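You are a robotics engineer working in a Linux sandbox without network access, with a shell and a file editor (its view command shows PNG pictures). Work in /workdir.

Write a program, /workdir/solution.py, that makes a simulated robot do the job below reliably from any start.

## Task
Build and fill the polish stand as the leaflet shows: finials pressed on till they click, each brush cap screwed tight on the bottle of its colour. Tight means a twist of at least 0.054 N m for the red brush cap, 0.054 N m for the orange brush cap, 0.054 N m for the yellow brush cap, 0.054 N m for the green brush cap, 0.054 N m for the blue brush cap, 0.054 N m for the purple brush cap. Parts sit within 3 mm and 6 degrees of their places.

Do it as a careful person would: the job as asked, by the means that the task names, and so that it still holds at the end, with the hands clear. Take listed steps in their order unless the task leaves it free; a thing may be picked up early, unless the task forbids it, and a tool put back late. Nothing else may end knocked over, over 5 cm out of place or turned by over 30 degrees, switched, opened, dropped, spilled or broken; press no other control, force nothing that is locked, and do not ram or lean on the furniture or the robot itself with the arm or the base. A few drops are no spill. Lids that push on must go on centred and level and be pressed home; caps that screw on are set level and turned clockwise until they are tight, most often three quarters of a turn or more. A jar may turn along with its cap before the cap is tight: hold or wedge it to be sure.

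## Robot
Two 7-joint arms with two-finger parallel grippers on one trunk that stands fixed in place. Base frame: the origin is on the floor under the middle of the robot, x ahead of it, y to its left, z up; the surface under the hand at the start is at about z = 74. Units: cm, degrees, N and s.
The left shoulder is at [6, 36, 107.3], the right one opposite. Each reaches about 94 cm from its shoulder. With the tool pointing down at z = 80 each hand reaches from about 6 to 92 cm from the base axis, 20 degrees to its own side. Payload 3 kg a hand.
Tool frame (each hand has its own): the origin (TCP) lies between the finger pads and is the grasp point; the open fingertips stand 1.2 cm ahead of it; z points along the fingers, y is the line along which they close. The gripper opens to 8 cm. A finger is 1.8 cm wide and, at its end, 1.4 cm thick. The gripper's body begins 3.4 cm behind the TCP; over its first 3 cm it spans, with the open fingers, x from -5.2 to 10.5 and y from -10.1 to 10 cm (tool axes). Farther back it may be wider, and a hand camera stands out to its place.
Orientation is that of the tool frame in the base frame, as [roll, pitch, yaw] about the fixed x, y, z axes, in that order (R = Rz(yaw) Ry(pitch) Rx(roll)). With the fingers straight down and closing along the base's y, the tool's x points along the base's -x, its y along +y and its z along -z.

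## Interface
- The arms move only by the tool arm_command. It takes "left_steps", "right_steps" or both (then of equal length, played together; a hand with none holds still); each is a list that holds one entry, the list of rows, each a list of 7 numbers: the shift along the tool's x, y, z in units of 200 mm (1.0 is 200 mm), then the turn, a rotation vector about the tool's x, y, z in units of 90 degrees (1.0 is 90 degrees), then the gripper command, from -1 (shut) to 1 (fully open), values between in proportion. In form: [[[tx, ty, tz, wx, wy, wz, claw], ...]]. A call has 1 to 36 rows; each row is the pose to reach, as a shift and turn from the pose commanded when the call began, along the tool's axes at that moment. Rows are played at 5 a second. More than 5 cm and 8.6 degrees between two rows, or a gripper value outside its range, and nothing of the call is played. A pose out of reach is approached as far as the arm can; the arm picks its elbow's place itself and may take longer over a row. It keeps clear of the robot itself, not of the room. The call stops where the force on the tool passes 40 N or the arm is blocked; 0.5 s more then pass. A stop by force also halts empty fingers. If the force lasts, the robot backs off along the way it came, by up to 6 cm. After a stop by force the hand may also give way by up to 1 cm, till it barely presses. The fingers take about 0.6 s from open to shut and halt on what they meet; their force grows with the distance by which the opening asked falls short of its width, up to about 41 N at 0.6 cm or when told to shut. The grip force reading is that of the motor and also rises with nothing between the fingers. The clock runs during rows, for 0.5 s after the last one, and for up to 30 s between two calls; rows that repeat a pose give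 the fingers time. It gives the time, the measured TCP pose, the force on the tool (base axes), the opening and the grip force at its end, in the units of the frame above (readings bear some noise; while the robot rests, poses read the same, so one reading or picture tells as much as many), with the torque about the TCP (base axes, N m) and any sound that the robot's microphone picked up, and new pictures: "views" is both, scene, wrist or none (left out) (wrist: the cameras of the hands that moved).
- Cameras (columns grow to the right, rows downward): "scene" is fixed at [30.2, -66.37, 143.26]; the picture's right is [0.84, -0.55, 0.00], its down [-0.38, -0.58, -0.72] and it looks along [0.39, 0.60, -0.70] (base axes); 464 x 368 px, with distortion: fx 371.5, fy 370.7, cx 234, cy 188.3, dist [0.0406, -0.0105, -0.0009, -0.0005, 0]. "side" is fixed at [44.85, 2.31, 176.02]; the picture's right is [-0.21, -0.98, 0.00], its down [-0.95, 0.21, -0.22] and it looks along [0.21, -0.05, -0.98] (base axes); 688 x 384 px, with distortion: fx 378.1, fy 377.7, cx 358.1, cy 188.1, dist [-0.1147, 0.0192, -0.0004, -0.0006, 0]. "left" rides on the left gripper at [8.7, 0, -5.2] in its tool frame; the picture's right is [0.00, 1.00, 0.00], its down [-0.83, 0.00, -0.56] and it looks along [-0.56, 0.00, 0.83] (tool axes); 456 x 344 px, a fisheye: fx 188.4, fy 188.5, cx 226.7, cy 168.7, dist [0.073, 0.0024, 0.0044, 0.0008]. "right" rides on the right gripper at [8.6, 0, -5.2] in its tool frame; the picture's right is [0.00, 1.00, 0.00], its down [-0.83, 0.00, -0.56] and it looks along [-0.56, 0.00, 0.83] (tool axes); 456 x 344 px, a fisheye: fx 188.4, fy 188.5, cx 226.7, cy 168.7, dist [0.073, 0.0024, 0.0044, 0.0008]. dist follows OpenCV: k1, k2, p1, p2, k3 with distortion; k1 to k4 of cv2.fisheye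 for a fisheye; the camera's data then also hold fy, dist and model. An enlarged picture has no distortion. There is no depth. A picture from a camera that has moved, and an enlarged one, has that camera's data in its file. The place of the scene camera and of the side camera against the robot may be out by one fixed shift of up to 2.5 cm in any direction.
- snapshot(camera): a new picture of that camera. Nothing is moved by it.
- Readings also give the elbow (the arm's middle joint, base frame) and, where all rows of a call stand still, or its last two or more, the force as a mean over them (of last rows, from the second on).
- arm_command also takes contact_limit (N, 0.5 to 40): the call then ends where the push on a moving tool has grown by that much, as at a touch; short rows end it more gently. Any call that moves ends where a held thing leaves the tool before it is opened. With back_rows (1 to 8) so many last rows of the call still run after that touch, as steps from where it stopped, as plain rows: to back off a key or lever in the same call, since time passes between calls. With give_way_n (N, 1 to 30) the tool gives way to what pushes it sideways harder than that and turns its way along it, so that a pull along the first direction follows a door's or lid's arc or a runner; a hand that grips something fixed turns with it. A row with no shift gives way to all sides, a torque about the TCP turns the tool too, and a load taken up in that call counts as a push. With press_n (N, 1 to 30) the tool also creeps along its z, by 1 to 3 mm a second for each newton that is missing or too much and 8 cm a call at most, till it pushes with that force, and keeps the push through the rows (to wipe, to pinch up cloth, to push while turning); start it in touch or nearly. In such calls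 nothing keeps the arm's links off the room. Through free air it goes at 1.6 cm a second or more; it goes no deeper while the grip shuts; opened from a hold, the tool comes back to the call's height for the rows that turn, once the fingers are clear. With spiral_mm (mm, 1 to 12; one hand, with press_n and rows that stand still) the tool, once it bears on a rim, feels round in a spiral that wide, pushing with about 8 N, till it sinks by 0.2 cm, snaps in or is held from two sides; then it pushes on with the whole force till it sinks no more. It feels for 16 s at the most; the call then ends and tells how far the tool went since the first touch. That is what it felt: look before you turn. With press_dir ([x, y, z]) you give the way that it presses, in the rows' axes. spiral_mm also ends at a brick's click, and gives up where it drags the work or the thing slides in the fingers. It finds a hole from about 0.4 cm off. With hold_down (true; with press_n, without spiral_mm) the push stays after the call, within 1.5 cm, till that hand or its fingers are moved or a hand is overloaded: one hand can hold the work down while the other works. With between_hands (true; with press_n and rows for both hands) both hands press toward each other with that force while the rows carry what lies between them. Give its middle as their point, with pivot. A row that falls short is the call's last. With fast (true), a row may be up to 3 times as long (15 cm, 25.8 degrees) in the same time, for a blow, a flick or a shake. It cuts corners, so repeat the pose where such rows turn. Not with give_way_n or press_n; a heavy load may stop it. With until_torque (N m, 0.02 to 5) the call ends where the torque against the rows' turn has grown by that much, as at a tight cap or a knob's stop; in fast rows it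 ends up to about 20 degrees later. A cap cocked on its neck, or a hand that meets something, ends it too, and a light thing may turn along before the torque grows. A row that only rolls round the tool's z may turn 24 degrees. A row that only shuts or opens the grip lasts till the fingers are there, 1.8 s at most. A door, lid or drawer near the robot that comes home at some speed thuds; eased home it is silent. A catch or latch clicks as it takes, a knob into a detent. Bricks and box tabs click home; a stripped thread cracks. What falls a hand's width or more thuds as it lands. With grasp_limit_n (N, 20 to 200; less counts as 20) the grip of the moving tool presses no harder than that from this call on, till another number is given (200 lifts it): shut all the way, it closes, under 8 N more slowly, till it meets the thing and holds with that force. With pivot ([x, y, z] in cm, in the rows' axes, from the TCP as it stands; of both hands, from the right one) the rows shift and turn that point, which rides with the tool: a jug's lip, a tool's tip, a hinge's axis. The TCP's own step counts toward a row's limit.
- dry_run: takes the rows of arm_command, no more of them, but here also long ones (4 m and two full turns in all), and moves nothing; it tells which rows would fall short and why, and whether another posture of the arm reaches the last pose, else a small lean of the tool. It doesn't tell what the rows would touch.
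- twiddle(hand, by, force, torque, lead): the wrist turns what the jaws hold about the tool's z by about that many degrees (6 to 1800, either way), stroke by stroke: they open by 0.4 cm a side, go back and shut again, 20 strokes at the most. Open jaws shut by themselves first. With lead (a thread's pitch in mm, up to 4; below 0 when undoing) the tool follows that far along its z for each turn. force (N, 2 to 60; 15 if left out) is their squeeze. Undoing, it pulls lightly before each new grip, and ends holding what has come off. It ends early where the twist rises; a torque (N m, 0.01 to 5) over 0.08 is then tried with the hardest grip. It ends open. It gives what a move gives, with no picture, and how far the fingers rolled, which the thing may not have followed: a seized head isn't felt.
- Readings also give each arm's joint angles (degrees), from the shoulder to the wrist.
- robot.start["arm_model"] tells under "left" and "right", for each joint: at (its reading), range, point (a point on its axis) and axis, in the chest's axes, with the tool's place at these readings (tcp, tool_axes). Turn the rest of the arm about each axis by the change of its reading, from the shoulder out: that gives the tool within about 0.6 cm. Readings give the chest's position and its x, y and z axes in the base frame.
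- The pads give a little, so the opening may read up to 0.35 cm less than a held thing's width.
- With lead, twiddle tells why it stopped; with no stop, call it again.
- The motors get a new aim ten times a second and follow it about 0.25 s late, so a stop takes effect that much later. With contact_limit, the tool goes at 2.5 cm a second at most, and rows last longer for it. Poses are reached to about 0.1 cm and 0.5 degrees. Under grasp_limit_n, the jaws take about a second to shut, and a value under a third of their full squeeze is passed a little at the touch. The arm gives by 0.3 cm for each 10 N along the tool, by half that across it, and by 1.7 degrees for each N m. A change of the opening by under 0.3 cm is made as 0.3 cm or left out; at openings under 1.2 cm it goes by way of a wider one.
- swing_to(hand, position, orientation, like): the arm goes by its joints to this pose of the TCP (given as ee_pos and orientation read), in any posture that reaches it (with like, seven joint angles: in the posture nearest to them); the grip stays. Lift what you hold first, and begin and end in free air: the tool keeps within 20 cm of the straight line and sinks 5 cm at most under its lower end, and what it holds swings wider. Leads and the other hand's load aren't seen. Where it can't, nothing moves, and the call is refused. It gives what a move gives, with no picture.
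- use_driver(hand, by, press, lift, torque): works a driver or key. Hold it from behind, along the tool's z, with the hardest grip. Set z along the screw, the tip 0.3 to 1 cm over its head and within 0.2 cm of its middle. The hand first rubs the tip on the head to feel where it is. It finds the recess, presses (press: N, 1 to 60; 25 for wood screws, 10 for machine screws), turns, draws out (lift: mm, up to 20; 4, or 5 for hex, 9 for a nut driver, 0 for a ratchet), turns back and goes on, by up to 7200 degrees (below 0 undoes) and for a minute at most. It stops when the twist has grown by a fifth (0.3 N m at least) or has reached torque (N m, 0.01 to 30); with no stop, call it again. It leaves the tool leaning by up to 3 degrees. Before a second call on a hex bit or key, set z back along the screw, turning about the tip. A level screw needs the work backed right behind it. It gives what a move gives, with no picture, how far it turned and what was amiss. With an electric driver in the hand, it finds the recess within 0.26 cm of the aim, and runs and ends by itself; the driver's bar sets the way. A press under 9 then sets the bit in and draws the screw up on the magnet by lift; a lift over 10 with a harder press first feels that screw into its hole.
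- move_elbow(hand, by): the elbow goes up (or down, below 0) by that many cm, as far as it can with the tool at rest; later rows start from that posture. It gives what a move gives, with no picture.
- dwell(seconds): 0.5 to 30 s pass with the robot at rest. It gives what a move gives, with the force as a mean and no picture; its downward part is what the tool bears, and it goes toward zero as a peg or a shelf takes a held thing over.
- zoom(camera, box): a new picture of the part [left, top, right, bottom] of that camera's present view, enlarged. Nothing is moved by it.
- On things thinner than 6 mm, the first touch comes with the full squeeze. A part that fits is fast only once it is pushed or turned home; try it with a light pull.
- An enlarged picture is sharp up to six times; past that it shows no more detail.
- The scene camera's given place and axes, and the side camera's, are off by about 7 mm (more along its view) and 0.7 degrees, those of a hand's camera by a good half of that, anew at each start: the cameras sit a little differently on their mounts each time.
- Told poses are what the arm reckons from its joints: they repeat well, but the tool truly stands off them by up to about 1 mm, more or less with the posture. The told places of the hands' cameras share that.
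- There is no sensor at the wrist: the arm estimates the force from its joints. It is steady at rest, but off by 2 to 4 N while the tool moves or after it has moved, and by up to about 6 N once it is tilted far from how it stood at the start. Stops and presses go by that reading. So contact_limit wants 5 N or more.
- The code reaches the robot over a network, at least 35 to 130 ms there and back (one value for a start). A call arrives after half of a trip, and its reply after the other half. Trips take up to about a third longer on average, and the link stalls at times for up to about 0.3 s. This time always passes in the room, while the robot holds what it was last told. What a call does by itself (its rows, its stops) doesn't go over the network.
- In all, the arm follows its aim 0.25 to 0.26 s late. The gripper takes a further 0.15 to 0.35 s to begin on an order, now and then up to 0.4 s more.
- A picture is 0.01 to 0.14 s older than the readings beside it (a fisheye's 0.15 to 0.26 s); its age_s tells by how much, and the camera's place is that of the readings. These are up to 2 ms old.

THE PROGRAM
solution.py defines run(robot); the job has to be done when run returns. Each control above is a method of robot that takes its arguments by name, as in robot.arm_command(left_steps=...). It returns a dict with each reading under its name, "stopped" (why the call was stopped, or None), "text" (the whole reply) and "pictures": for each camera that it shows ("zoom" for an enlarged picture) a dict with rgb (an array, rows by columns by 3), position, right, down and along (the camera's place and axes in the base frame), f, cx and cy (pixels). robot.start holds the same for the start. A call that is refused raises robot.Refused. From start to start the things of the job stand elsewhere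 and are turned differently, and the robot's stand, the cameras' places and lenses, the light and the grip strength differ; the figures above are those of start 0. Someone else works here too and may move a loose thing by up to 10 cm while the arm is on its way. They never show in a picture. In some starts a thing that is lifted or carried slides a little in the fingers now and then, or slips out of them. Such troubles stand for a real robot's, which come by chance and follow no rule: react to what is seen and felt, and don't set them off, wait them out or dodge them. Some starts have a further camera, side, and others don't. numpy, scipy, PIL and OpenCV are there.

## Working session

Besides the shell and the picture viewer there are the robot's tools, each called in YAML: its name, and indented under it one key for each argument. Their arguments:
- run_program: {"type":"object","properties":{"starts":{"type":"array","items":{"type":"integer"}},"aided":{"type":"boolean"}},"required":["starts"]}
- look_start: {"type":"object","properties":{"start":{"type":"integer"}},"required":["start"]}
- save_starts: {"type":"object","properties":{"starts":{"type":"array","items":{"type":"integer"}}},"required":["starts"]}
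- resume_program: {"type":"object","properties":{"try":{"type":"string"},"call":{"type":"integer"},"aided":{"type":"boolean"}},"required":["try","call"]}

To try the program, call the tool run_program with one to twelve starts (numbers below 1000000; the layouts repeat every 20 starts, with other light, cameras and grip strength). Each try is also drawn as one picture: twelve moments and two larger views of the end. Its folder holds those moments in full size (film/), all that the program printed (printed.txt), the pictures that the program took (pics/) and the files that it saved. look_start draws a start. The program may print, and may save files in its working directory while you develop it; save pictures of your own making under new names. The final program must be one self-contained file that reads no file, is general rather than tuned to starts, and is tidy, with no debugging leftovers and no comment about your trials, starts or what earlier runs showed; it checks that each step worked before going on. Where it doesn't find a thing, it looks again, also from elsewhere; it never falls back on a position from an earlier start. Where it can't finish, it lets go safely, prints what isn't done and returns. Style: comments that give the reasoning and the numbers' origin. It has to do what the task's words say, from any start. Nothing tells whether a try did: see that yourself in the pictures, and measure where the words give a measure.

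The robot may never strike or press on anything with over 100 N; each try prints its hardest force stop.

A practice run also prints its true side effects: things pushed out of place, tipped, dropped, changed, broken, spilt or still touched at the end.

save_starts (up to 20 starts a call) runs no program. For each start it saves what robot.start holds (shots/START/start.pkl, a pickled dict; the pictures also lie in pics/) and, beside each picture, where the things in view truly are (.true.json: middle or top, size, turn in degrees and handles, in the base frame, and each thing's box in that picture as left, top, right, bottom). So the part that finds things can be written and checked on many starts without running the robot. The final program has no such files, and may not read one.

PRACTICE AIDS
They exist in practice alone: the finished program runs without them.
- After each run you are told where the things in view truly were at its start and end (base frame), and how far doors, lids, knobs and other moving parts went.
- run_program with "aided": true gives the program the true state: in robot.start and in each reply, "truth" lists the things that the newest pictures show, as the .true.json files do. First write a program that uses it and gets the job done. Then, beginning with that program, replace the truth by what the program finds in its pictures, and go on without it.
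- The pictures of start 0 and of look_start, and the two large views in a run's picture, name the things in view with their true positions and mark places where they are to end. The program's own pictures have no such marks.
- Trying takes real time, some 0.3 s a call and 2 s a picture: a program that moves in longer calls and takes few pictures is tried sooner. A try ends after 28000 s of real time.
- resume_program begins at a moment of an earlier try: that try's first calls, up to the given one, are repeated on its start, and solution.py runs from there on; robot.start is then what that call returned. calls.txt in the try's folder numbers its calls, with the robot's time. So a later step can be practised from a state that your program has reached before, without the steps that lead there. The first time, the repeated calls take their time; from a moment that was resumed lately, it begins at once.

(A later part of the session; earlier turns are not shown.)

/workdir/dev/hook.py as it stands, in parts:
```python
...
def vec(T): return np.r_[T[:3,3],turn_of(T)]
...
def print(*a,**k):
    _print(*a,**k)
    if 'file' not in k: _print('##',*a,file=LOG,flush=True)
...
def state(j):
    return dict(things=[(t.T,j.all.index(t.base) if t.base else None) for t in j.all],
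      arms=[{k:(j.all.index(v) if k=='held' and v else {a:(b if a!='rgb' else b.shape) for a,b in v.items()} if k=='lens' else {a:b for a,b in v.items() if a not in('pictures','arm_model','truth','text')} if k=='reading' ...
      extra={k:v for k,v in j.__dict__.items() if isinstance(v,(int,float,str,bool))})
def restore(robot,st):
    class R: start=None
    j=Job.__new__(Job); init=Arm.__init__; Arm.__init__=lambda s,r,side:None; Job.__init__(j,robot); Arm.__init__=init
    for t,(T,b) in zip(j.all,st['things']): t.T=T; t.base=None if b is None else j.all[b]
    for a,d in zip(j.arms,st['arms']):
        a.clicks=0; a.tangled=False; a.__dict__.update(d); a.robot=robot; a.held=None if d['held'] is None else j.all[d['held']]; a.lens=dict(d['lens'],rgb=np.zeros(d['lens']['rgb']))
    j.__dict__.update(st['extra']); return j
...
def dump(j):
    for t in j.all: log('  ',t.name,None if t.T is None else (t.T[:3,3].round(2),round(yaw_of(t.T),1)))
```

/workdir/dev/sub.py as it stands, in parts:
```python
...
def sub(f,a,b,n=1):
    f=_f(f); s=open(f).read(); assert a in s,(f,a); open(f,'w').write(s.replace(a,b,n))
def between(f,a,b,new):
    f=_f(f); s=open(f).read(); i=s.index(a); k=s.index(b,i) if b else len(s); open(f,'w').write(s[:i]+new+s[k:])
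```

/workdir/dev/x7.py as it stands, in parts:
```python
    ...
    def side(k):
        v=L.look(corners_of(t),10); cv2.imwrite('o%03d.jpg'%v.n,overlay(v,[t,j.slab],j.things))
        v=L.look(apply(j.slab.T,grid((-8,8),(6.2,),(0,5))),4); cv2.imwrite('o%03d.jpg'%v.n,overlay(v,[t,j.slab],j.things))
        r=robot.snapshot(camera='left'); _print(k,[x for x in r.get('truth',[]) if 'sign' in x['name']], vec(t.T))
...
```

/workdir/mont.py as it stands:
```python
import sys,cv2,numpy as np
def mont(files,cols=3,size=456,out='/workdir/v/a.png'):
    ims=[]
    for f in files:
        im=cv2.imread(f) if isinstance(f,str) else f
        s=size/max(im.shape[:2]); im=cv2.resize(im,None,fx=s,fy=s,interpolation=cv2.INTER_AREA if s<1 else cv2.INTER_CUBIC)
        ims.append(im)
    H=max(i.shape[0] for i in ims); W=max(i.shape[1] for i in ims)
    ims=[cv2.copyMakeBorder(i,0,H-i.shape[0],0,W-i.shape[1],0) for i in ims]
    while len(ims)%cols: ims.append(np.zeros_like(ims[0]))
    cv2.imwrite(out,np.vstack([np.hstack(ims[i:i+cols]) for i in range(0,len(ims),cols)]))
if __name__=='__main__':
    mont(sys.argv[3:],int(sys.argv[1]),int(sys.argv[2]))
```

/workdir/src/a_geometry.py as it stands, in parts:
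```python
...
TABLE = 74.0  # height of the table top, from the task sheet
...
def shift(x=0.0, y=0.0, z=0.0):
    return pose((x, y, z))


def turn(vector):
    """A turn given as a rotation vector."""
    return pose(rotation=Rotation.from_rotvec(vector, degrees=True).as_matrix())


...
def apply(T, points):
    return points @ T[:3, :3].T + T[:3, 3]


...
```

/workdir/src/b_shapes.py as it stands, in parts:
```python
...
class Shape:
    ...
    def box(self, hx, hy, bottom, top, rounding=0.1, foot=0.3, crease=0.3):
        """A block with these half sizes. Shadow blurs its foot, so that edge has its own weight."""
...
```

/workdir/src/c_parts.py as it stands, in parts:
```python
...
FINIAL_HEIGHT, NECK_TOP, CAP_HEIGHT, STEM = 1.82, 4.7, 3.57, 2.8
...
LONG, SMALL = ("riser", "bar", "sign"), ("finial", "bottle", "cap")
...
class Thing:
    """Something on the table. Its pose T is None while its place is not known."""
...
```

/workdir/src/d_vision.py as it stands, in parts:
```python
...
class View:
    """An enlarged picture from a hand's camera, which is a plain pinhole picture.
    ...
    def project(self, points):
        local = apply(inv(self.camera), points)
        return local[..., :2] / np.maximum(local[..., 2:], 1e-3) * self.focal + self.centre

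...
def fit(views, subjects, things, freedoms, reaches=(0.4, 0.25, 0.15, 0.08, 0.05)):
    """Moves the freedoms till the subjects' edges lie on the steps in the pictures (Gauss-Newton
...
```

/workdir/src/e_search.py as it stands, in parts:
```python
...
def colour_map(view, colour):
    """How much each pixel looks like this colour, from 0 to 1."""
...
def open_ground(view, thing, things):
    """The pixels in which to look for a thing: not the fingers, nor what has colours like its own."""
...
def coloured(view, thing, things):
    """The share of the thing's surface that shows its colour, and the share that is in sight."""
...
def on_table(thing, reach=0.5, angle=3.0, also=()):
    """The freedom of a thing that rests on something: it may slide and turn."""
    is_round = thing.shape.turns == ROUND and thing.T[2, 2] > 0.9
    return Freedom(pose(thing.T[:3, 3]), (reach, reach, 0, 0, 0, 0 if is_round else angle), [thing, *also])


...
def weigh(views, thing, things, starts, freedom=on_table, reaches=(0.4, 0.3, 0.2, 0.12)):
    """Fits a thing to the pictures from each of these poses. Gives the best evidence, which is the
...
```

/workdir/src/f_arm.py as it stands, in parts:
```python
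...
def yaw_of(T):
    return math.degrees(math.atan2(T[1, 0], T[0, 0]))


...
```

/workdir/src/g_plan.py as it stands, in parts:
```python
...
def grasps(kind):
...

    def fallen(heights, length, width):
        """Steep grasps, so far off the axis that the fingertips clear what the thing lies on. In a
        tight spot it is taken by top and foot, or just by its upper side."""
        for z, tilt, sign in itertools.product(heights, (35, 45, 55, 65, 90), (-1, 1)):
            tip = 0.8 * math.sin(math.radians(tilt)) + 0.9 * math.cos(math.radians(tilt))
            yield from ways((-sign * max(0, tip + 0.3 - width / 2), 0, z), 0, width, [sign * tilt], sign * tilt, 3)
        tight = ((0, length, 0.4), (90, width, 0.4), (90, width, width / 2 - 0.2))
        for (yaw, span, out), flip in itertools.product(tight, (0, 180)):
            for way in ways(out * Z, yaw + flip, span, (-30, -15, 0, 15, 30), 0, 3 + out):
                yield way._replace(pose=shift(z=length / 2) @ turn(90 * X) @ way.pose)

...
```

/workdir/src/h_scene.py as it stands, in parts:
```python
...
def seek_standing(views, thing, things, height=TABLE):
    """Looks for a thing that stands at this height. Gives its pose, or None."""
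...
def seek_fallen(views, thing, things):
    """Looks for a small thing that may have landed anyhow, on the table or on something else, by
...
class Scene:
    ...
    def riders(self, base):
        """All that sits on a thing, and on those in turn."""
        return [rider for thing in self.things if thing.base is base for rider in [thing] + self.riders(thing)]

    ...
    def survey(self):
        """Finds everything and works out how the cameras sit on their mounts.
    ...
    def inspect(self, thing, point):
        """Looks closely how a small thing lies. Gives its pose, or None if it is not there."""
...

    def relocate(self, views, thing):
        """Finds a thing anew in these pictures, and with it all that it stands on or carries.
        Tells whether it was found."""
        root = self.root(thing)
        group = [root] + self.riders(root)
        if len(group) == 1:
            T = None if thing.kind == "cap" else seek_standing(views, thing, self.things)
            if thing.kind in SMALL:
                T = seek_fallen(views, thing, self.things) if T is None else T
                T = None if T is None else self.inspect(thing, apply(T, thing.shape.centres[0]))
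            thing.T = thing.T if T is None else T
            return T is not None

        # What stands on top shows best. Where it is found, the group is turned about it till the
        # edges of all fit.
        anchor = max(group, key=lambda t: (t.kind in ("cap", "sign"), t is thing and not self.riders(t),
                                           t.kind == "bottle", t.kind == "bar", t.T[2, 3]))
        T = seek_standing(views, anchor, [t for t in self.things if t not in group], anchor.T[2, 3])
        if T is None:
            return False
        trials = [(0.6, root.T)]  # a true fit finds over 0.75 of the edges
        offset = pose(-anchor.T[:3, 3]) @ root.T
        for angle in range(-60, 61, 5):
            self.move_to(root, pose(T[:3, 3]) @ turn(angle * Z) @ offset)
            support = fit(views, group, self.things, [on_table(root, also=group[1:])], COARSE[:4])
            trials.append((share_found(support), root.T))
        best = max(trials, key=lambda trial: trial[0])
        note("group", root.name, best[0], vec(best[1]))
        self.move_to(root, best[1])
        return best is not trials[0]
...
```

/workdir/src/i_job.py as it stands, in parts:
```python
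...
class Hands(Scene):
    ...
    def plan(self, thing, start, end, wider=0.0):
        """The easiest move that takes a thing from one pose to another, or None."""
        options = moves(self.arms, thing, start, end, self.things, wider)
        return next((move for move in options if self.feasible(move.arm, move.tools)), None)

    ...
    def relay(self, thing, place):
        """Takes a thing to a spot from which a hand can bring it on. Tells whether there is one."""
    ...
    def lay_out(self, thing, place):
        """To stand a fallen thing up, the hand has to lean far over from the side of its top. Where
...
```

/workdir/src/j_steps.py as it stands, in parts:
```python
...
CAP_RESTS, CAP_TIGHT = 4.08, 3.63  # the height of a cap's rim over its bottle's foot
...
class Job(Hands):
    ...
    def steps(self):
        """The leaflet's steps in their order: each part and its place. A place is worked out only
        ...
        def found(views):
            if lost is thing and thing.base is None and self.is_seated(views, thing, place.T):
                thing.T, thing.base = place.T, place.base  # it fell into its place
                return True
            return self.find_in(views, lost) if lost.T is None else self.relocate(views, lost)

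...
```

View /workdir/v/a.png

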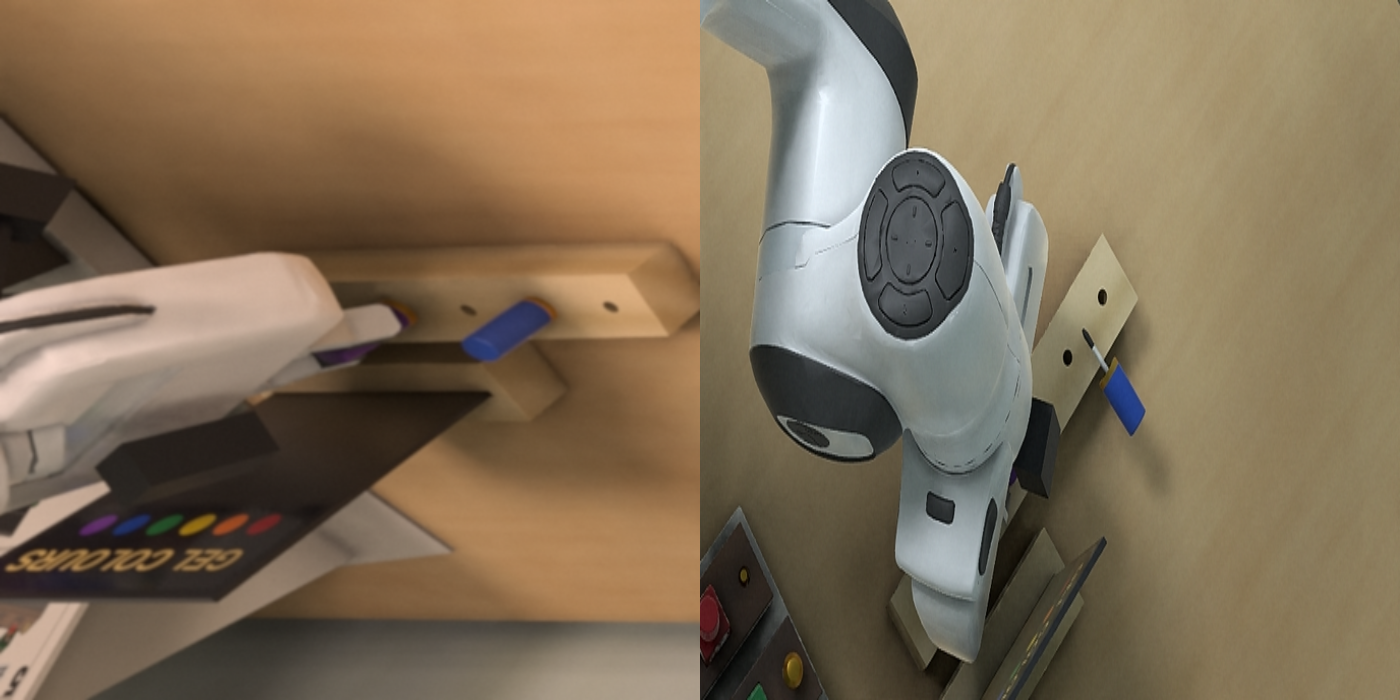

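```bash
cd /workdir && cp final_045.py solution.py && cat build.py dev/rp.py dev/st.sh dev/full.py dev/drop.py dev/hook.py dev/sub.py; ls dev; ls runs/044_start202 | head -40
```

```text
import sys,glob,base64,zlib
"build.py final | build.py dev [experiment.py [state.pkl]]"
src=''.join(open(f).read() for f in sorted(glob.glob('/workdir/src/[a-z]*_*.py')))
if sys.argv[1]!='final':
    src+=open('/workdir/dev/hook.py').read()
    if len(sys.argv)>3: src+='\nSTATE=%r\n'%base64.b64encode(zlib.compress(open(sys.argv[3],'rb').read()))
    if len(sys.argv)>2: src+=open(sys.argv[2]).read()
else: src=''.join(l for l in src.rstrip().splitlines(True) if not l.lstrip().startswith('note('))+'\n'
compile(src,'solution.py','exec'); open('/workdir/solution.py','w').write(src)
"replay helpers: loads all src and the hook, rebuilds a measure's inputs"
import sys,glob,pickle,os,time
sys.path.insert(0,'/workdir'); os.chdir('/tmp')
for f in sorted(glob.glob('/workdir/src/[a-z]*_*.py'))+['/workdir/dev/hook.py']: exec(compile(open(f).read(),f,'exec'))
SAVE=False; Scene.measure=_measure; print=_print
os.chdir('/workdir')
from mont import mont
def view_of(d,n,arm,sag=np.eye(4),gap=8.0):
    v=View(pickle.load(open(f'{d}/p{n:03d}.pkl','rb')),arm,gap); v.sag=sag; v.n=n; return v
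def replay(d,n):
    st,side,vs,subj=pickle.load(open(f'{d}/m{n:03d}.pkl','rb'))
    j=restore(None,st); arm=getattr(j,side)
    return j,arm,[view_of(d,k,arm,sag,gap) for k,sag,gap in vs],[j.all[i] for i in subj]
def big(v,subjects,things,z=2,box=None):
    g=v.image**(1/GAMMA); im=np.ascontiguousarray(np.clip(g[:,:,::-1]*(150/np.percentile(g,75)),0,255).astype(np.uint8))
    im=cv2.resize(im,None,fx=z,fy=z,interpolation=cv2.INTER_CUBIC)
    for t in subjects:
        P,tg,w=v.edges(t,things)
        if not len(P): continue
        ac,off,d=v.match(P,tg,3)
        for a,c,o,dd in zip(v.project(P),ac,off,d):
            q=lambda p:tuple(np.round(((p+.5)*z-.5)*16).astype(int))
            cv2.circle(im,q(a),16,(0,255,0) if dd>0 else (0,0,255),-1,cv2.LINE_AA,4)
            if dd>0: cv2.line(im,q(a),q(a+c*o),(255,0,255),1,cv2.LINE_AA,4)
    if box: im=im[box[1]*z:box[3]*z,box[0]*z:box[2]*z]
    return im
#!/bin/bash
# st.sh RUN STEPNAME [all]: the notes (or all lines) of one step
awk -v n="==== STEP $2" 'index($0,"==== STEP")==1{p=(index($0,n)==1)} p' /workdir/runs/$1/log.txt | grep -E "${3:-^(  >|##|DROP|====)}" | sed -e 's/hardest press of base, trunk or arm so far/HP/' -e "s/{'contact_limit': \([0-9]*\)}/c\1/" -e 's/  */ /g' | cut -c1-${W:-170}
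_run=run
_persist=Job.persist
def persist(s,thing,place):
    save(s,'%02d'%len(glob.glob('st_*.pkl'))); log('==== STEP',thing.name,'cpu %.0f'%time.process_time())
    if thing is s.riser: dump(s)
    return _persist(s,thing,place)
Job.persist=persist
import glob
def run(robot):
    try: _run(Spy(robot))
    except Exception: print(traceback.format_exc()[-1500:])
# practice only: lets chosen loads fall on the way, to exercise the recovery
import glob
KINDS=('bottle',); LAST='yellow bottle'
rng=np.random.default_rng(int(time.time()*1000)%100000)
dropped=set()
_put=Hands.put
def put(s,arm,place):
    t=arm.held
    if t.kind in KINDS and t not in dropped and place.base is not None:
        dropped.add(t); s.use(arm)
        p=s.suited(arm,place)
        if p:
            obs=s.obstacles(t)
            poses=[arm.within_reach(P) for leg in arm.route(p.tool(arm,p.depth+1.5),obs) for P in arm.path(*leg)]
            k=int(len(poses)*rng.random()**1.3)
            if k: arm.follow(poses[:k])
            T=arm.sag@arm.aim
            if t.kind in SMALL and rng.random()<0.7:
                for _ in range(10):
                    U=shift(z=rng.uniform(0,3))@T@turn(rng.choice([-1,1])*rng.uniform(25,45)*(X if rng.random()<.3 else Y))
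                    if arm.strain(U)<math.inf and arm.room(U,obs,arm.gap,t)>1 and U[2,2]<-.6:
                        arm.line(U); break
            log('DROP',t.name,vec(t.T)); arm.held=None; arm.set_gap(arm.gap+1.2); arm.set_gap(0)
            raise Missing(t,'was dropped')
    return _put(s,arm,place)
Hands.put=put
def run(robot):
  try:
    job=Job(Spy(robot)); job.survey()
    for thing,place in job.steps():
        save(job,'%02d'%len(glob.glob('st_*.pkl'))); log('==== STEP',thing.name,'cpu %.0f'%time.process_time())
        try: job.persist(thing,place)
        except Setback as s:
            print('FAILED',thing.name,s); job.withdraw()
        if thing.name==LAST: break
    job.withdraw()
  except Exception: print(traceback.format_exc()[-1500:])

# ======== dev hooks ========
import pickle, base64, zlib, time, traceback
np.set_printoptions(precision=2,suppress=True,linewidth=170)
def vec(T): return np.r_[T[:3,3],turn_of(T)]
LOG=open('log.txt','w'); NP=[0]; NC=[0]
def log(*a): print(*a,file=LOG,flush=True)
def note(*a): log('  >',*[('%.2f'%x if isinstance(x,float) else x[:40] if isinstance(x,str) and 'Traceback' not in x else x) for x in a])
_print=print
def print(*a,**k):
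    _print(*a,**k)
    if 'file' not in k: _print('##',*a,file=LOG,flush=True)
STD=('time_s','left_','right_','chest','left joints','right joints')
class Spy:
    def __init__(s,r): s.r=r; s.start=r.start; s.Refused=r.Refused
    def __getattr__(s,n):
        f=getattr(s.r,n)
        def g(**k):
            NC[0]+=1
            try: r=f(**k)
            except Exception as e: log(NC[0],'EXC',n,str(e)[:300]); raise
            if n in('zoom','snapshot'):
                NP[0]+=1; p=list(r['pictures'].values())[0]
                if SAVE: pickle.dump(p,open('p%03d.pkl'%NP[0],'wb'))
                return r
            h='left' if 'left_steps' in k or k.get('hand')=='left' else 'right'
            extra=[l for l in r['text'].split('\n') if not l.startswith(STD)]
            o={a:b for a,b in k.items() if not a.endswith('steps')}
            if h+'_ee_pos' in r: log(NC[0],'%.0f'%r['time_s'],h[0],'' if n=='arm_command' else n,len(k[h+'_steps'][0]) if h+'_steps' in k else '',o or '',r[h+'_ee_pos'],r[h+'_orientation'],*([ 'q',np.round(r[h+'_joint angles']).astype(int),'e',r[h+'_elbow']] if JOINTS else []),'F',r[h+'_contact_force'],'g',r[h+'_finger_gap'],r[h+'_grip_force'],' | '.join(extra).replace('the force on the tool changed by as much as was asked; the commanded pose now lies on the row\'s line, as far along as the tool got','TOUCH'))
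            else: log(NC[0],n,r['text'])
            return r
        return g
SAVE=True; JOINTS=False
_pic=Arm.picture
def pic(s,box):
    v=_pic(s,box); v.n=NP[0]; return v
Arm.picture=pic
def overlay(v,subjects,things,reach=2.5):
    g=v.image**(1/GAMMA); im=np.ascontiguousarray(np.clip(g[:,:,::-1]*(135/np.percentile(g,75)),0,255).astype(np.uint8))
    for t in subjects:
        P,tg,w=v.edges(t,things)
        if not len(P): continue
        _,off,d=v.match(P,tg,reach)
        for a,o,dd in zip(v.project(P),off,d): cv2.circle(im,tuple(np.round(a*16).astype(int)),12,(0,255,0) if dd>0 and abs(o)<reach*.6 else (0,0,255),-1,cv2.LINE_AA,4)
    cv2.putText(im,str(v.n),(4,16),0,.55,(255,255,255)); return im
_measure=Scene.measure
def measure(s,arm,views,subjects,*a,**k):
    before={t:t.T.copy() for t in subjects}; grip=arm.grip if arm.held else None
    if SAVE: pickle.dump((state(s),arm.side,[(v.n,v.sag,arm.gap) for v in views],[s.all.index(t) for t in subjects if t in s.all]),open('m%03d.pkl'%views[-1].n,'wb'))
    r=_measure(s,arm,views,subjects,*a,**k)
    log('   measure',[v.n for v in views],'sag',vec(inv(arm.told)@arm.tool)[2:5],*['%s %.2f/%d %s'%(t.name,*r[t],(vec(arm.grip@inv(grip)) if t is arm.held else vec(inv(before[t])@t.T)[[0,1,5]])) for t in subjects])
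    for v in views: cv2.imwrite('o%03d.jpg'%v.n,overlay(v,subjects,s.things))
    return r
Scene.measure=measure
def state(j):
    return dict(things=[(t.T,j.all.index(t.base) if t.base else None) for t in j.all],
      arms=[{k:(j.all.index(v) if k=='held' and v else {a:(b if a!='rgb' else b.shape) for a,b in v.items()} if k=='lens' else {a:b for a,b in v.items() if a not in('pictures','arm_model','truth','text')} if k=='reading' else v) for k,v in a.__dict__.items() if k!='robot'} for a in j.arms],
      extra={k:v for k,v in j.__dict__.items() if isinstance(v,(int,float,str,bool))})
def restore(robot,st):
    class R: start=None
    j=Job.__new__(Job); init=Arm.__init__; Arm.__init__=lambda s,r,side:None; Job.__init__(j,robot); Arm.__init__=init
    for t,(T,b) in zip(j.all,st['things']): t.T=T; t.base=None if b is None else j.all[b]
    for a,d in zip(j.arms,st['arms']):
        a.clicks=0; a.tangled=False; a.__dict__.update(d); a.robot=robot; a.held=None if d['held'] is None else j.all[d['held']]; a.lens=dict(d['lens'],rgb=np.zeros(d['lens']['rgb']))
    j.__dict__.update(st['extra']); return j
def save(j,name):
    pickle.dump(state(j),open('st_%s.pkl'%name,'wb')); log('== saved',name,'call',NC[0])
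def resumed(robot): return restore(Spy(robot),pickle.loads(zlib.decompress(base64.b64decode(STATE))))
def dump(j):
    for t in j.all: log('  ',t.name,None if t.T is None else (t.T[:3,3].round(2),round(yaw_of(t.T),1)))
import glob as _g
def _f(f): return _g.glob(f'/workdir/src/{f}_*.py')[0] if len(f)==1 else '/workdir/'+f
def sub(f,a,b,n=1):
    f=_f(f); s=open(f).read(); assert a in s,(f,a); open(f,'w').write(s.replace(a,b,n))
def between(f,a,b,new):
    f=_f(f); s=open(f).read(); i=s.index(a); k=s.index(b,i) if b else len(s); open(f,'w').write(s[:i]+new+s[k:])
base0.py
cal.pkl
cases.pkl
col.pkl
drop.py
e1.py
e2.py
e3.py
e4.py
e5.py
endfit.py
ends.py
full.py
hook.py
ik.py
inhand.py
lf.py
lf2.py
lfcases.pkl
lg.sh
m1.py
m2.py
m3.py
m4.py
meas.py
mkcases.py
mkscenes.py
off.py
planall.py
probe.py
pv.py
q.pkl
q2.pkl
q3.pkl
resurvey.py
rp.py
scenes.pkl
signmc.py
signtip.py
slabs.txt
st.sh
stat.py
strip.py
sub.py
t1.py
t2.py
t3.py
t4.py
t5.py
t6.py
t7.py
tcases.py
tcases2.py
u1.py
u2.py
u3.py
u4.py
vcase.py
x1.py
x10.py
x11.py
x12.py
x13.py
x2.py
x3.py
x4.py
x5.py
x6.py
x7.py
x8.py
x9.py
y1.py
z1.py
z2.py
z3.py
z4.py
z5.py
calls.txt
film
film.png
log.txt
m013.pkl
m014.pkl
m017.pkl
m019.pkl
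m020.pkl
m021.pkl
m023.pkl
m025.pkl
m026.pkl
m027.pkl
m030.pkl
m031.pkl
m033.pkl
m035.pkl
m036.pkl
m037.pkl
m039.pkl
m040.pkl
m041.pkl
m042.pkl
m044.pkl
m045.pkl
m046.pkl
m047.pkl
m049.pkl
m050.pkl
m051.pkl
m052.pkl
m054.pkl
m055.pkl
m056.pkl
m057.pkl
m059.pkl
m060.pkl
m061.pkl
m062.pkl
```

```bash
cd /workdir && cat src/e_search.py
```

```text
# ----------------------------------------------------------------------------------------------
# Finding things by their colour.
# ----------------------------------------------------------------------------------------------

# Colours are judged against the table's, which takes out each camera's cast and exposure. Gloss
# and blur only pull a colour toward the table's, so its hue holds. For each colour, as read off the
# parts' pixels: (hue, tolerance, least strength).
HUES = dict(red=(20, 18, 0.11), orange=(52, 13, 0.12), yellow=(87, 15, 0.11), brass=(79, 19, 0.085),
            green=(178, 32, 0.07), blue=(260, 11, 0.17), purple=(287, 15, 0.11), white=(246, 22, 0.055))

PRESENT = 0.65  # evidence for a thing in its place is 0.7 to 0.95; for a look-alike it stays under this


def ramp(value, middle, width):
    """A soft step from 0 to 1."""
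    return np.clip((value - middle) / width + 0.5, 0, 1)


def colour_map(view, colour):
    """How much each pixel looks like this colour, from 0 to 1."""
    if colour not in view.maps:
        red, green, blue = cv2.split((cv2.GaussianBlur(view.image, (0, 0), 1) / view.eye.table) ** (1 / GAMMA))
        total = red + green + blue + 0.05
        redness, warmth, light = (red - green) / total, ((red + green) / 2 - blue) / total, np.log(total / 3)
        strength, hue = np.hypot(redness, warmth), np.degrees(np.arctan2(warmth, redness))
        dull = ramp(-strength, np.where(light < -1.2, -0.23, -0.17), 0.04)  # deep shade is bluer
        if colour == "black":  # darker than the table, and colder than a shadow on it
            like = dull * ramp(-light, 0.45, 0.2) * ramp(-redness, -0.012, 0.016)
            like *= ramp(-warmth - light / 25, 0.04, 0.03)
        elif colour == "brown":  # darker than the table, and redder than a shadow on it
            like = ramp(-strength, -0.11, 0.04) * ramp(-light, 0.35, 0.2)
            like *= ramp(redness - 0.3 * warmth, 0.015, 0.016)
        else:
            middle, tolerance, least = HUES[colour]
            like = ramp(-abs(wrap(hue - middle)), -tolerance, 6) * ramp(strength, least, 0.04)
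            if colour == "white":
                like *= dull * ramp(light, -0.6, 0.2)
        view.maps[colour] = like.astype(np.float32)
    return view.maps[colour]


def open_ground(view, thing, things):
    """The pixels in which to look for a thing: not the fingers, nor what has colours like its own."""
    mask = np.ones(view.size[::-1], np.float32)
    hulls = list(apply(view.tool, view.hand.corners()))
    for other in things:
        golden = {thing.colour, other.colour} == {"brass", "yellow"}
        if other is not thing and (other.colour == thing.colour or golden or other.kind in ("leaflet", "sign")):
            hulls += list(apply(other.T, other.shape.corners()))
        elif other.kind == "slab" and thing.colour in ("brass", "yellow"):
            hulls += list(apply(other.T, other.shape.corners()[1:]))
    for hull in hulls:
        if apply(inv(view.camera), hull)[:, 2].min() > 0.5:
            cv2.fillConvexPoly(mask, cv2.convexHull(view.project(hull).round().astype(np.int32)), 0)
    return mask


def thin(points, count):
    """At most this many of the points, evenly chosen."""
    return points[np.unique(np.linspace(0, len(points) - 1, count).astype(int))] if len(points) else points


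def likeness(view, thing, mask, T, shifts):
    """For each shift of pose T: how much of the thing's colour lies within its outline, less how
    much lies just outside. A pose that is mostly out of sight counts for less."""
    shape, eye = thing.shape, apply(inv(T), view.camera[:3, 3])
    skin = shape.skin[np.isin(shape.skin[:, 6], shape.painted)]
    skin = skin[(unit(eye - skin[:, :3]) * skin[:, 3:6]).sum(1) > 0.25, :3]
    points, _, outward, _, solids = shape.outline(eye)
    halo = (points + 0.6 * shape.step * outward)[np.isin(solids, shape.painted) & outward.any(1)]
    means = []
    for sample in (skin, halo):
        if not len(sample):
            return np.zeros(len(shifts))
        pixels = view.project(apply(T, thin(sample, 60)) + shifts[:, None]).astype(np.float32)
        seen = cv2.remap(mask, pixels, None, cv2.INTER_NEAREST)
        like = cv2.remap(colour_map(view, thing.colour), pixels, None, cv2.INTER_LINEAR)
        means.append(((like * seen).sum(1) / (seen.sum(1) + 1e-6), seen.mean(1)))
    (inner, inner_seen), (outer, outer_seen) = means
    enough = 0.25 if thing.kind == "leaflet" else 0.65  # no one picture holds the whole leaflet
    return (inner - outer) * np.minimum(np.minimum(inner_seen, outer_seen) / enough, 1)


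def sweep(view, thing, mask, T, frame, reach, step, angles):
    """The best of the poses that T takes when shifted in the frame's x-y plane and turned about
    the frame's z: its likeness and the pose."""
    shifts = grid(spread(-reach, reach, step), spread(-reach, reach, step), [0]) @ frame[:3, :3].T
    best = (-1.0, T)
    for angle in angles:
        turned = frame @ turn(angle * Z) @ inv(frame) @ T
        scores = likeness(view, thing, mask, turned, shifts)
        if scores.max() > best[0]:
            best = (scores.max(), pose(shifts[scores.argmax()]) @ turned)
    return best


def coloured(view, thing, things):
    """The share of the thing's surface that shows its colour, and the share that is in sight."""
    skin = thing.shape.skin[np.isin(thing.shape.skin[:, 6], thing.shape.painted)]
    eye = apply(inv(thing.T), view.camera[:3, 3])
    skin = skin[(unit(eye - skin[:, :3]) * skin[:, 3:6]).sum(1) > 0.25]
    points = apply(thing.T, skin[:, :3])
    seen = view.unhidden(points, things, thing, skin[:, 6].astype(int))
    if not seen.any():
        return 0.0, 0.0
    columns, rows = view.project(points[seen]).round().astype(int).T
    return colour_map(view, thing.colour)[rows, columns].mean(), seen.mean()


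def on_table(thing, reach=0.5, angle=3.0, also=()):
    """The freedom of a thing that rests on something: it may slide and turn."""
    is_round = thing.shape.turns == ROUND and thing.T[2, 2] > 0.9
    return Freedom(pose(thing.T[:3, 3]), (reach, reach, 0, 0, 0, 0 if is_round else angle), [thing, *also])


def glimpses(view, thing, things, rests, area):
    """The poses that suit a thing's colour best in one picture, each with its likeness. rests are
    the poses, at x = y = 0, in which it may lie, each with the turns to try; area is (x from, x to,
    y from, y to)."""
    mask, step = open_ground(view, thing, things), thing.shape.step
    like = colour_map(view, thing.colour) * mask
    middle = thing.shape.centres[0] / (4 if thing.kind == "leaflet" else 1)
    block = 10 * step
    probe = grid(*[spread(-block / 2, block / 2, step)] * 2, [0])
    results = []
    for rest, angles in rests:
        found = []
        for x, y in grid(spread(*area[:2], block), spread(*area[2:], block)):
            # Most blocks hold none of the colour and need no closer look.
            pixels = view.project(apply(shift(x, y) @ rest, middle) + probe[None]).astype(np.float32)
            if cv2.remap(like, pixels, None, cv2.INTER_NEAREST).sum() > 2:
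                found.append(sweep(view, thing, mask, shift(x, y) @ rest, shift(x, y), 0.6 * block, step, angles))
        fine = (angles[1] - angles[0]) / 3 * np.arange(-2, 3) if len(angles) > 1 else [0]
        kept = []
        for score, T in sorted(found, key=lambda f: -f[0]):
            fresh = all(norm(T[:3, 3] - U[:3, 3]) > 3 * step for U in kept)
            if score > 0.3 and len(kept) < 3 and fresh and T[0, 3] < area[1]:  # beyond that is the wall
                kept.append(T)
                results.append(sweep(view, thing, mask, T, pose(T[:3, 3]), step, step / 4, fine))
    return results


def weigh(views, thing, things, starts, freedom=on_table, reaches=(0.4, 0.3, 0.2, 0.12)):
    """Fits a thing to the pictures from each of these poses. Gives the best evidence, which is the
    mean of the shares of its edges and of its colour that show, and the pose that has it. Where
    too little of it is in sight to tell, the evidence is 0."""
    best = (0.0, starts[0])
    for T in starts:
        trial = Thing(thing.kind, thing.colour, T=T)
        company = [other for other in things if other is not thing] + [trial]
        support, _ = fit(views, [trial], company, [freedom(trial)], reaches)[trial]
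        share, sight = np.array([coloured(view, trial, company) for view in views]).T
        if sight.max() > (0.1 if thing.kind == "leaflet" else 0.3):
            evidence = (support + (share * sight).sum() / sight.sum()) / 2
            if evidence > best[0] + 0.01:  # among equals the earlier start is the likelier
                best = (evidence, trial.T)
    return best


def near(thing, T):
    """Starts for a fit round a pose. The long edges of a long thing fit anywhere along it, and
    the leaflet's print blurs its colour so much that it may be half its length off."""
    reach = 21 if thing.kind == "leaflet" else 1.4 if thing.shape.halves[0, 0] > 5 else 0
    return [T @ shift(x) for x in sorted(np.arange(-reach, reach + 0.1, 0.7), key=abs)]


def search(views, thing, things, rests, area, freedom=on_table):
    """Looks for a thing in some pictures. Gives its pose, or None."""
    others = [other for other in things if other is not thing]
    candidates = [glimpse for view in views for glimpse in glimpses(view, thing, others, rests, area)]
    best, best_pose = 0, None
    for score, T in sorted(candidates, key=lambda c: -c[0])[:8]:
        evidence, T = weigh(views, thing, others, [T], freedom)
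        if evidence > PRESENT and evidence + score / 3 > best:
            best, best_pose = evidence + score / 3, T
    return None if best_pose is None else weigh(views, thing, others, near(thing, best_pose), freedom)[1]


def slid_to(views, thing, things, tool, grip, first):
    """The pose of a held thing that has slid or swung between the pads, or None if it still lies
    at grip. The search starts from first, its pose when grasped, so a false find can be undone.

    Only edges count here, since colours are all gloss from so near. Nearly all edges of a true
    pose are found, and nearly half of a false one by chance, so a missing edge tells about three
    times as much as a found one.
    """
    def fitted(start, reaches=(0.25, 0.18, 0.12, 0.08)):
        trial = Thing(thing.kind, thing.colour, T=tool @ start)
        company = [other for other in things if other is not thing] + [trial]
        between_pads = Freedom(tool, (0.3, 0.05, 0.3, 0.4, 4, 0.4), [trial])
        share, count = fit(views, [trial], company, [between_pads], reaches)[trial]
        way = norm((inv(tool) @ trial.T @ inv(first))[:3, 3])  # among equals the shorter slide is the likelier
        return count * (4 * share - 3) - 5 * way, share, count, trial.T

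    still, share, count, _ = fitted(grip, (0.1, 0.08))
    note("in hand", share, count)
    if share > 0.9:
        return None
    down = -unit(tool[2, :3] * (1, 0, 1))  # the way that its weight draws it along the pads
    swings = spread(-9, 9, 1.5 if thing.kind in LONG else 4.5)  # half a step is within reach at its far end
    starts = [pose(aside * np.cross(Y, down) + drop * down) @ turn(swing * Y) @ first
              for aside, drop, swing in grid(spread(-1, 1, 0.5), spread(-0.5, 2.5, 0.5), swings)]
    gripped = [start for start in starts if thing.shape.distances(apply(inv(start), PADS[None])) < 0.5]
    best, share, _, T = max(map(fitted, [grip] + gripped), key=lambda result: result[0])
    note("slid?", still, best, share, vec(inv(tool) @ T @ inv(grip)))
    return T if best > max(0, still + 6 + 0.2 * count) else None
```

```bash
cd /workdir && cp -r src src_bak_045 && cat dev/resurvey.py && sed -n 1,75p src/d_vision.py
```

```text
"replays the survey from a run's saved pictures"
exec(open('/workdir/dev/rp.py').read())
note=lambda *a: None
class Stop(Exception): pass
def resurvey(D,only=None):
    j=restore(None,pickle.load(open(D+'/st_00.pkl','rb'))); true=[t.T for t in j.all]
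    for t in j.all: t.T=t.base=None
    for a in j.arms: a.error=np.eye(4); a.sag=np.eye(4)
    n=[0]
    def nxt(arm): n[0]+=1; return view_of(D,n[0],arm)
    j.overlook=lambda arm,*a: nxt(arm); j.circle=lambda arm,p,st:[nxt(arm) for _ in st]
    if only:
        def fi(views,thing):
            if thing is j.leaflet: only(j,views); raise Stop
        j.find_in=fi
    try: j.survey()
    except Stop: pass
    return j,true
def show(j,views):
    t=Thing('leaflet','white'); rest=shift(z=TABLE+0.3)@turn(-30*X)
    c=[(s,T,v.n) for v in views for s,T in glimpses(v,t,[j.slab],[(rest,TURNS['leaflet'])],WORK_AREA)]
    for s,T,n in sorted(c,key=lambda c:-c[0])[:8]:
        e,U=weigh(views,t,[j.slab],[T]); u=Thing('leaflet','white',T=U)
        sup=fit(views,[u],[j.slab,u],[on_table(u)],(0.12,))[u]
        print('  ',n,'%.2f'%s,T[:2,3],'%.0f'%yaw_of(T),'->','%.2f'%e,U[:2,3],'%.0f'%yaw_of(U),np.array(sup),np.array([coloured(v,u,[j.slab,u]) for v in views]).T[1])
if __name__=='__main__':
    for D in sys.argv[1:]: print(D); resurvey('runs/'+D,show)

# ----------------------------------------------------------------------------------------------
# Pictures and measuring.
# ----------------------------------------------------------------------------------------------

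GAMMA = 2.2  # pictures are blurred in linear light, so edges are unbiased only there


def camera_pose(picture):
    axes = np.c_[picture["right"], picture["down"], picture["along"]]
    return pose(picture["position"], Rotation.from_matrix(axes).as_matrix())


class View:
    """An enlarged picture from a hand's camera, which is a plain pinhole picture.

    The true camera pose is sag @ told @ eye.error: the arm's own error in this posture, the pose
    that the robot tells, and the error of the camera's mount.
    """

    def __init__(self, picture, eye, gap):
        self.eye, self.told, self.sag = eye, camera_pose(picture), np.eye(4)
        self.focal, self.centre = picture["f"], np.array([picture["cx"], picture["cy"]]) - 0.5
        self.image = cv2.GaussianBlur((picture["rgb"].astype(np.float32) / 255) ** GAMMA, (0, 0), 0.8)
        self.size = np.array(self.image.shape[1::-1])
        self.hand = hand_shape(gap)
        self.maps = {}

    @property
    def camera(self):
        return self.sag @ self.told @ self.eye.error

    @property
    def tool(self):
        return self.sag @ self.told @ inv(self.eye.mount)

    def project(self, points):
        local = apply(inv(self.camera), points)
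        return local[..., :2] / np.maximum(local[..., 2:], 1e-3) * self.focal + self.centre

    def inside(self, pixels, border=5):
        return ((pixels > border) & (pixels < self.size - 1 - border)).all(-1)

    def unhidden(self, points, things, owner=None, solids=None):
        """Which points lie in the picture with neither a thing nor the fingers in front."""
        eye = self.camera[:3, 3]
        seen = self.inside(self.project(points))
        local = inv(self.tool)
        seen[seen] = ~self.hand.hides(apply(local, eye), apply(local, points[seen]), grow=0.15)
        for thing in things:
            if seen.any():
                local = inv(thing.T)
                seen[seen] = ~thing.shape.hides(apply(local, eye), apply(local, points[seen]),
                                                solids[seen] if thing is owner else None)
        return seen

    def edges(self, thing, things):
        """The thing's edges that should show: points, tangents and weights."""
        points, tangents, _, weights, solids = thing.shape.outline(apply(inv(thing.T), self.camera[:3, 3]))
        points, tangents = apply(thing.T, points), tangents @ thing.T[:3, :3].T
        seen = self.unhidden(points, things, thing, solids)
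        return points[seen], tangents[seen], weights[seen]

    def match(self, points, tangents, reach):
        """Looks across each edge, up to reach pixels, for the step in colour that it makes.
        Gives the direction of the search, how far off the step lies and how distinct it is."""
        pixels = self.project(points)
        along = unit(self.project(points + 0.01 * tangents) - pixels)
        across = np.c_[-along[:, 1], along[:, 0]]
        offsets = np.arange(-reach - 1.5, reach + 1.6, 0.5)
        profile = 0
        for k in (-3, -1.5, 0, 1.5, 3):  # the mean along the edge evens out the grain
            at = (pixels[:, None] + across[:, None] * offsets[:, None] + k * along[:, None]).astype(np.float32)
            profile += cv2.remap(self.image, at, None, cv2.INTER_LINEAR, borderMode=cv2.BORDER_REPLICATE) / 5
        profile *= 255 / GAMMA * (profile.mean(1, keepdims=True) + 0.003) ** (1 / GAMMA - 1)
```

```bash
cd /workdir && python3 - <<'EOF'
exec(open('/workdir/dev/sub.py').read())
between('h','    def relocate(self, views, thing):','        # What stands on top shows best.','''    def relocate(self, views, thing):
        """Finds a thing anew in these pictures. Tells whether it was found."""
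        if self.riders(self.root(thing)):
            if self.relocate_pile(views, thing):
                return True
            if thing.kind != "cap":  # only a cap, with just its thin stem in a hole, comes off easily
                return False
        T = None if thing.kind == "cap" else seek_standing(views, thing, self.things)
        if thing.kind in SMALL:
            T = seek_fallen(views, thing, self.things) if T is None else T
            T = None if T is None else self.inspect(thing, apply(T, thing.shape.centres[0]))
        if T is None or (thing.base and T[2, 2] > 0.95):  # upright, it is still in its hole
            return False
        thing.T, thing.base = T, None
        return True

    def relocate_pile(self, views, thing):
        """Finds a thing anew together with all that it stands on or carries. Tells whether they were
        found."""
        root = self.root(thing)
        group = [root] + self.riders(root)
''')
sub('g','''            tip = 0.8 * math.sin(math.radians(tilt)) + 0.9 * math.cos(math.radians(tilt))''','''            tip = 0.8 * math.sin(math.radians(tilt)) + 0.9 * abs(math.cos(math.radians(tilt)))''')
sub('g','''    def fallen(heights, length, width):
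        """Steep grasps, so far off the axis that the fingertips clear what the thing lies on. In a
        tight spot it is taken by top and foot, or just by its upper side."""
        for z, tilt, sign in itertools.product(heights, (35, 45, 55, 65, 90), (-1, 1)):
''','''    def fallen(heights, length, width):
        """Steep grasps, so far off the axis that the fingertips clear what the thing lies on; those
        past 90 degrees are for laying it down if it stands on its head. In a tight spot it is taken
        by top and foot, or just by its upper side."""
        steep = [*itertools.product(heights, (35, 45, 55, 65, 90)), (0.6, 141), (0.6, 146), (1.1, 141)]
        for (z, tilt), sign in itertools.product(steep, (-1, 1)):
''')
EOF
cat > dev/s222.py <<'EOF'
exec(open('/workdir/dev/rp.py').read())
import json
def load(f):
    p=json.load(open(f[:-4]+'.json')); p={k:np.array(v) if isinstance(v,list) else v for k,v in p.items()}
    p['rgb']=cv2.imread(f)[:,:,::-1].copy(); return p
D='runs/045_start222'
fs=sorted(glob.glob(D+'/pics/*_zoom.png'),key=lambda p:int(p.split('/')[-1].split('_')[0]))
note=lambda *a: print('  >',*[('%.2f'%x if isinstance(x,float) else x) for x in a])
def pic_of(n,arm,gap=2.4):
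    v=View(load(f'{D}/pics/{n:03d}_zoom.png'),arm,gap); v.n=n; return v
if __name__=='__main__':
    j=restore(None,pickle.load(open('runs/044_start202/st_00.pkl','rb')))
    for t in j.all: t.T=t.base=None
    for a in j.arms:
        a.error=np.eye(4); a.sag=np.eye(4); a.lens=load(f'{D}/pics/000_{a.side}.png'); a.held=None
    n=[0]
    def nxt(arm):
        n[0]+=1; return View(load(fs[n[0]-1]),arm,8.0)
    j.overlook=lambda arm,*a: nxt(arm); j.circle=lambda arm,p,st:[nxt(arm) for _ in st]
    j.survey(); print(n)
    for t in j.all: print(t.name,t.T[:3,3],round(yaw_of(t.T),1))
    print([vec(a.error) for a in j.arms])
    for t,pl in j.steps():
        if t.name=='blue cap': break
        t.T,t.base=pl.T,pl.base
        if t.kind=='cap': t.T=t.base.T@shift(z=CAP_TIGHT)
        if t.kind=='finial': t.T=shift(z=-0.1)@t.T
    pickle.dump(state(j),open('dev/st222.pkl','wb'))
EOF
time python3 dev/s222.py; grep -n "mount" src/*.py | head -20; cat runs/045_start222/pics/000_left.json
```

```text
  > slab 0.93 0.38
[12]
slab [ 67.84 -20.04  74.  ] -92.7
leaflet [ 87.18 -33.68  74.3 ] -78.8
sign [81.3   2.79 74.4 ] -88.9
holder [81.29  2.8  74.  ] -88.9
riser [ 78.31 -48.52  74.  ] -90.0
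well bar [ 47.24 -37.02  74.  ] -92.8
well bar [ 60.47 -47.65  74.  ] -60.2
red bottle [65.02 -3.76 74.  ] 56.4
orange bottle [50.29 -7.4  74.  ] 58.5
yellow bottle [67.25 18.77 74.  ] 20.1
green bottle [65.99  9.42 74.  ] 53.5
blue bottle [49.16  4.44 74.  ] -4.1
purple bottle [55.66 -1.16 74.  ] 27.0
red cap [74.15 13.41 77.4 ] 0.0
orange cap [74.58  0.81 77.4 ] 0.0
yellow cap [73.85 21.81 77.4 ] -0.0
green cap [74.47  5.01 77.4 ] 0.0
blue cap [74.02 17.62 77.4 ] 0.0
purple cap [74.33  9.21 77.4 ] 0.0
rack [74.26 11.31 74.  ] 92.0
finial [ 79.09 -17.24  74.  ] 0.0
finial [ 79.22 -22.12  74.  ] 0.0
[array([ 0.05, -0.29, -0.83, -0.07, -0.17,  0.34]), array([-0.17,  0.25,  0.44, -0.13, -0.54, -0.01])]
src/d_vision.py:18:    that the robot tells, and the error of the camera's mount.
src/d_vision.py:35:        return self.sag @ self.told @ inv(self.eye.mount)
src/f_arm.py:76:        self.mount = pose(CAMERA_AT, (inv(self.told) @ camera_pose(self.lens))[:3, :3])
src/f_arm.py:320:        x, y, z = apply(inv(self.tool @ self.mount @ self.error), np.reshape(points, (-1, 3))).T
src/f_arm.py:333:        return pose(point - apply(T @ self.mount, distance * Z)) @ T
src/h_scene.py:142:        """Finds everything and works out how the cameras sit on their mounts.
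src/h_scene.py:144:        A mount's error of several mm shifts all that the camera sees in a way that turns with
src/h_scene.py:156:        mounts = [Freedom(np.eye(4), [0.5] * 6, eye=arm) for arm in self.arms]
src/h_scene.py:162:            self.slab.T, right.error, mounts[0].total = T, np.eye(4), np.zeros(6)
src/h_scene.py:163:            freedoms = [mounts[0], on_table(self.slab, 1.0)]
src/h_scene.py:166:            trials.append((support, self.slab.T, right.error, mounts[0].total))
src/h_scene.py:168:        _, self.slab.T, right.error, mounts[0].total = max(trials, key=lambda trial: trial[0])
src/h_scene.py:172:        fit(wide[-1:], [self.slab], self.things, mounts[1:], coarse)
src/h_scene.py:180:        freedoms = mounts + [on_table(thing) for thing in subjects]
{"position": [51.99, 17.24, 106.01], "right": [-0.002, 1.0, 0.0015], "down": [0.8273, 0.0008, 0.5618], "along": [0.5618, 0.0023, -0.8273], "f": 188.4, "cx": 226.7, "cy": 168.7, "fy": 188.5, "dist": [0.073, 0.0024, 0.0044, 0.0008], "model": "fisheye", "age_s": 0.239}
real	0m26.627s
user	0m27.213s
sys	0m0.283s
```

```bash
cd /workdir && cat > dev/t222.py <<'EOF'
__name__='x'; exec(open('/workdir/dev/s222.py').read())
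j=restore(None,pickle.load(open('dev/st222.pkl','rb'))); cap=j.caps['blue']
vs=[pic_of(n,j.left) for n in (528,530,533)]
for k in (2,3):
    t=time.time(); print('pile',j.relocate_pile(vs[:k],cap)); T=seek_fallen(vs[:k],cap,j.things); print(None if T is None else (T[:3,3],T[:3,2]),time.time()-t)
cap.T,cap.base=T,None
j.feasible=lambda arm,tools: math.inf not in map(arm.strain,tools)
place=[p for t,p in j.steps() if t is cap][0]
t=time.time()
print('direct',j.plan(cap,cap.T,place.T)); m=j.plan(cap,cap.T,cap.T); print('grasp',m and (m.arm.side,m.cost,vec(m.grasp.pose)),time.time()-t)
j.pick=lambda th,m,w=0: print('pick',m.arm.side,m.cost,[(T[:3,3],T[:3,2]) for T in m.tools]); j.put=lambda a,s: print('put',vec(s.T))
print('relay',j.relay(cap,place),time.time()-t); print('lay',j.lay_out(cap,place),time.time()-t)
EOF
python3 dev/t222.py; grep -n "resumed" dev/*.py | head -5
```

```text
pile False
  > fallen blue cap 0.69
(array([80.41, 20.45, 71.46]), array([-0.45,  0.12,  0.89])) 1.68925142288208
pile False
  > fallen blue cap 0.65
None 2.406360149383545
dev/hook.py:68:def resumed(robot): return restore(Spy(robot),pickle.loads(zlib.decompress(base64.b64decode(STATE))))
dev/x10.py:2:    j=resumed(robot); t,place=list(j.steps())[-1]
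dev/x11.py:3:    j=resumed(robot); r=robot.start
dev/x3.py:2:    j=resumed(robot)
dev/x4.py:2:    j=resumed(robot); t=j.caps['orange']; b=j.bottles['orange']Traceback (most recent call last):
  File "/workdir/dev/t222.py", line 10, in <module>
    print('direct',j.plan(cap,cap.T,place.T)); m=j.plan(cap,cap.T,cap.T); print('grasp',m and (m.arm.side,m.cost,vec(m.grasp.pose)),time.time()-t)
                   ~~~~~~^^^^^^^^^^^^^^^^^^^
  File "/workdir/src/i_job.py", line 258, in plan
    return next((move for move in options if self.feasible(move.arm, move.tools)), None)
  File "/workdir/src/i_job.py", line 258, in <genexpr>
    return next((move for move in options if self.feasible(move.arm, move.tools)), None)
                                  ^^^^^^^
  File "/workdir/src/g_plan.py", line 103, in moves
    spin, extra = best_spin(arm, thing, T, grasp.pose, grasp.width + opening, obstacles)
                  ~~~~~~~~~^^^^^^^^^^^^^^^^^^^^^^^^^^^^^^^^^^^^^^^^^^^^^^^^^^^^^^^^^^^^^
  File "/workdir/src/g_plan.py", line 84, in best_spin
    costs = [hand_cost(arm, T @ spin @ grasp, gap, obstacles) for spin in spins]
                            ~~^~~~~~
ValueError: matmul: Input operand 0 does not have enough dimensions (has 0, gufunc core with signature (n?,k),(k,m?)->(n?,m?) requires 1)
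```

```bash
cd /workdir && cat > dev/t222b.py <<'EOF'
__name__='x'; exec(open('/workdir/dev/s222.py').read())
j=restore(None,pickle.load(open('dev/st222.pkl','rb'))); cap=j.caps['blue']
ns=[(528,j.left),(530,j.left),(533,j.left),(550,j.left),(552,j.left),(554,j.left)]
vs=[pic_of(n,a) for n,a in ns]
T0=shift(78.3,17.8,TABLE+CAP_HEIGHT)@turn(180*X)
t=Thing('cap','blue',T=T0); th=[x for x in j.things if x is not cap]+[t]
r=fit(vs,[t],th,[on_table(t,1.0)],(1.0,0.7,0.5,0.3,0.2,0.12)); print(r[t],t.T[:3,3],t.T[:3,2])
rows=[]
for v in vs:
    c=v.project(apply(t.T,Z)).astype(int); box=(c[0]-45,c[1]-45,c[0]+45,c[1]+45)
    a=big(v,[t],th,3,box); m=colour_map(v,'blue')*open_ground(v,cap,j.things); m=cv2.resize((m[box[1]:box[3],box[0]:box[2]]*255).astype(np.uint8),a.shape[1::-1]); 
    rows.append(cv2.resize(np.vstack([a,cv2.cvtColor(m,cv2.COLOR_GRAY2BGR)]),(260,520))); print(v.n,coloured(v,t,th),weigh([v],cap,j.things,[t.T])[0])
cv2.imwrite('v/a.png',np.hstack(rows))
print(weigh(vs[:3],cap,j.things,[t.T])[0])
EOF
python3 dev/t222b.py
```

```text
(np.float64(0.22990654205607475), np.float64(481.5)) [77.59 17.83 77.57] [-0. -0. -1.]
528 (np.float32(0.0), np.float64(0.26666666666666666)) 0.19430379746835444
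530 (np.float32(0.0), np.float64(1.0)) 0.17142857142857143
533 (0.0, 0.0) 0.0
550 (np.float32(0.0), np.float64(0.26)) 0.0
552 (np.float32(0.0), np.float64(0.3333333333333333)) 0.15
554 (np.float32(0.0), np.float64(0.85)) 0.12586206896551724
0.1309823677581864
```

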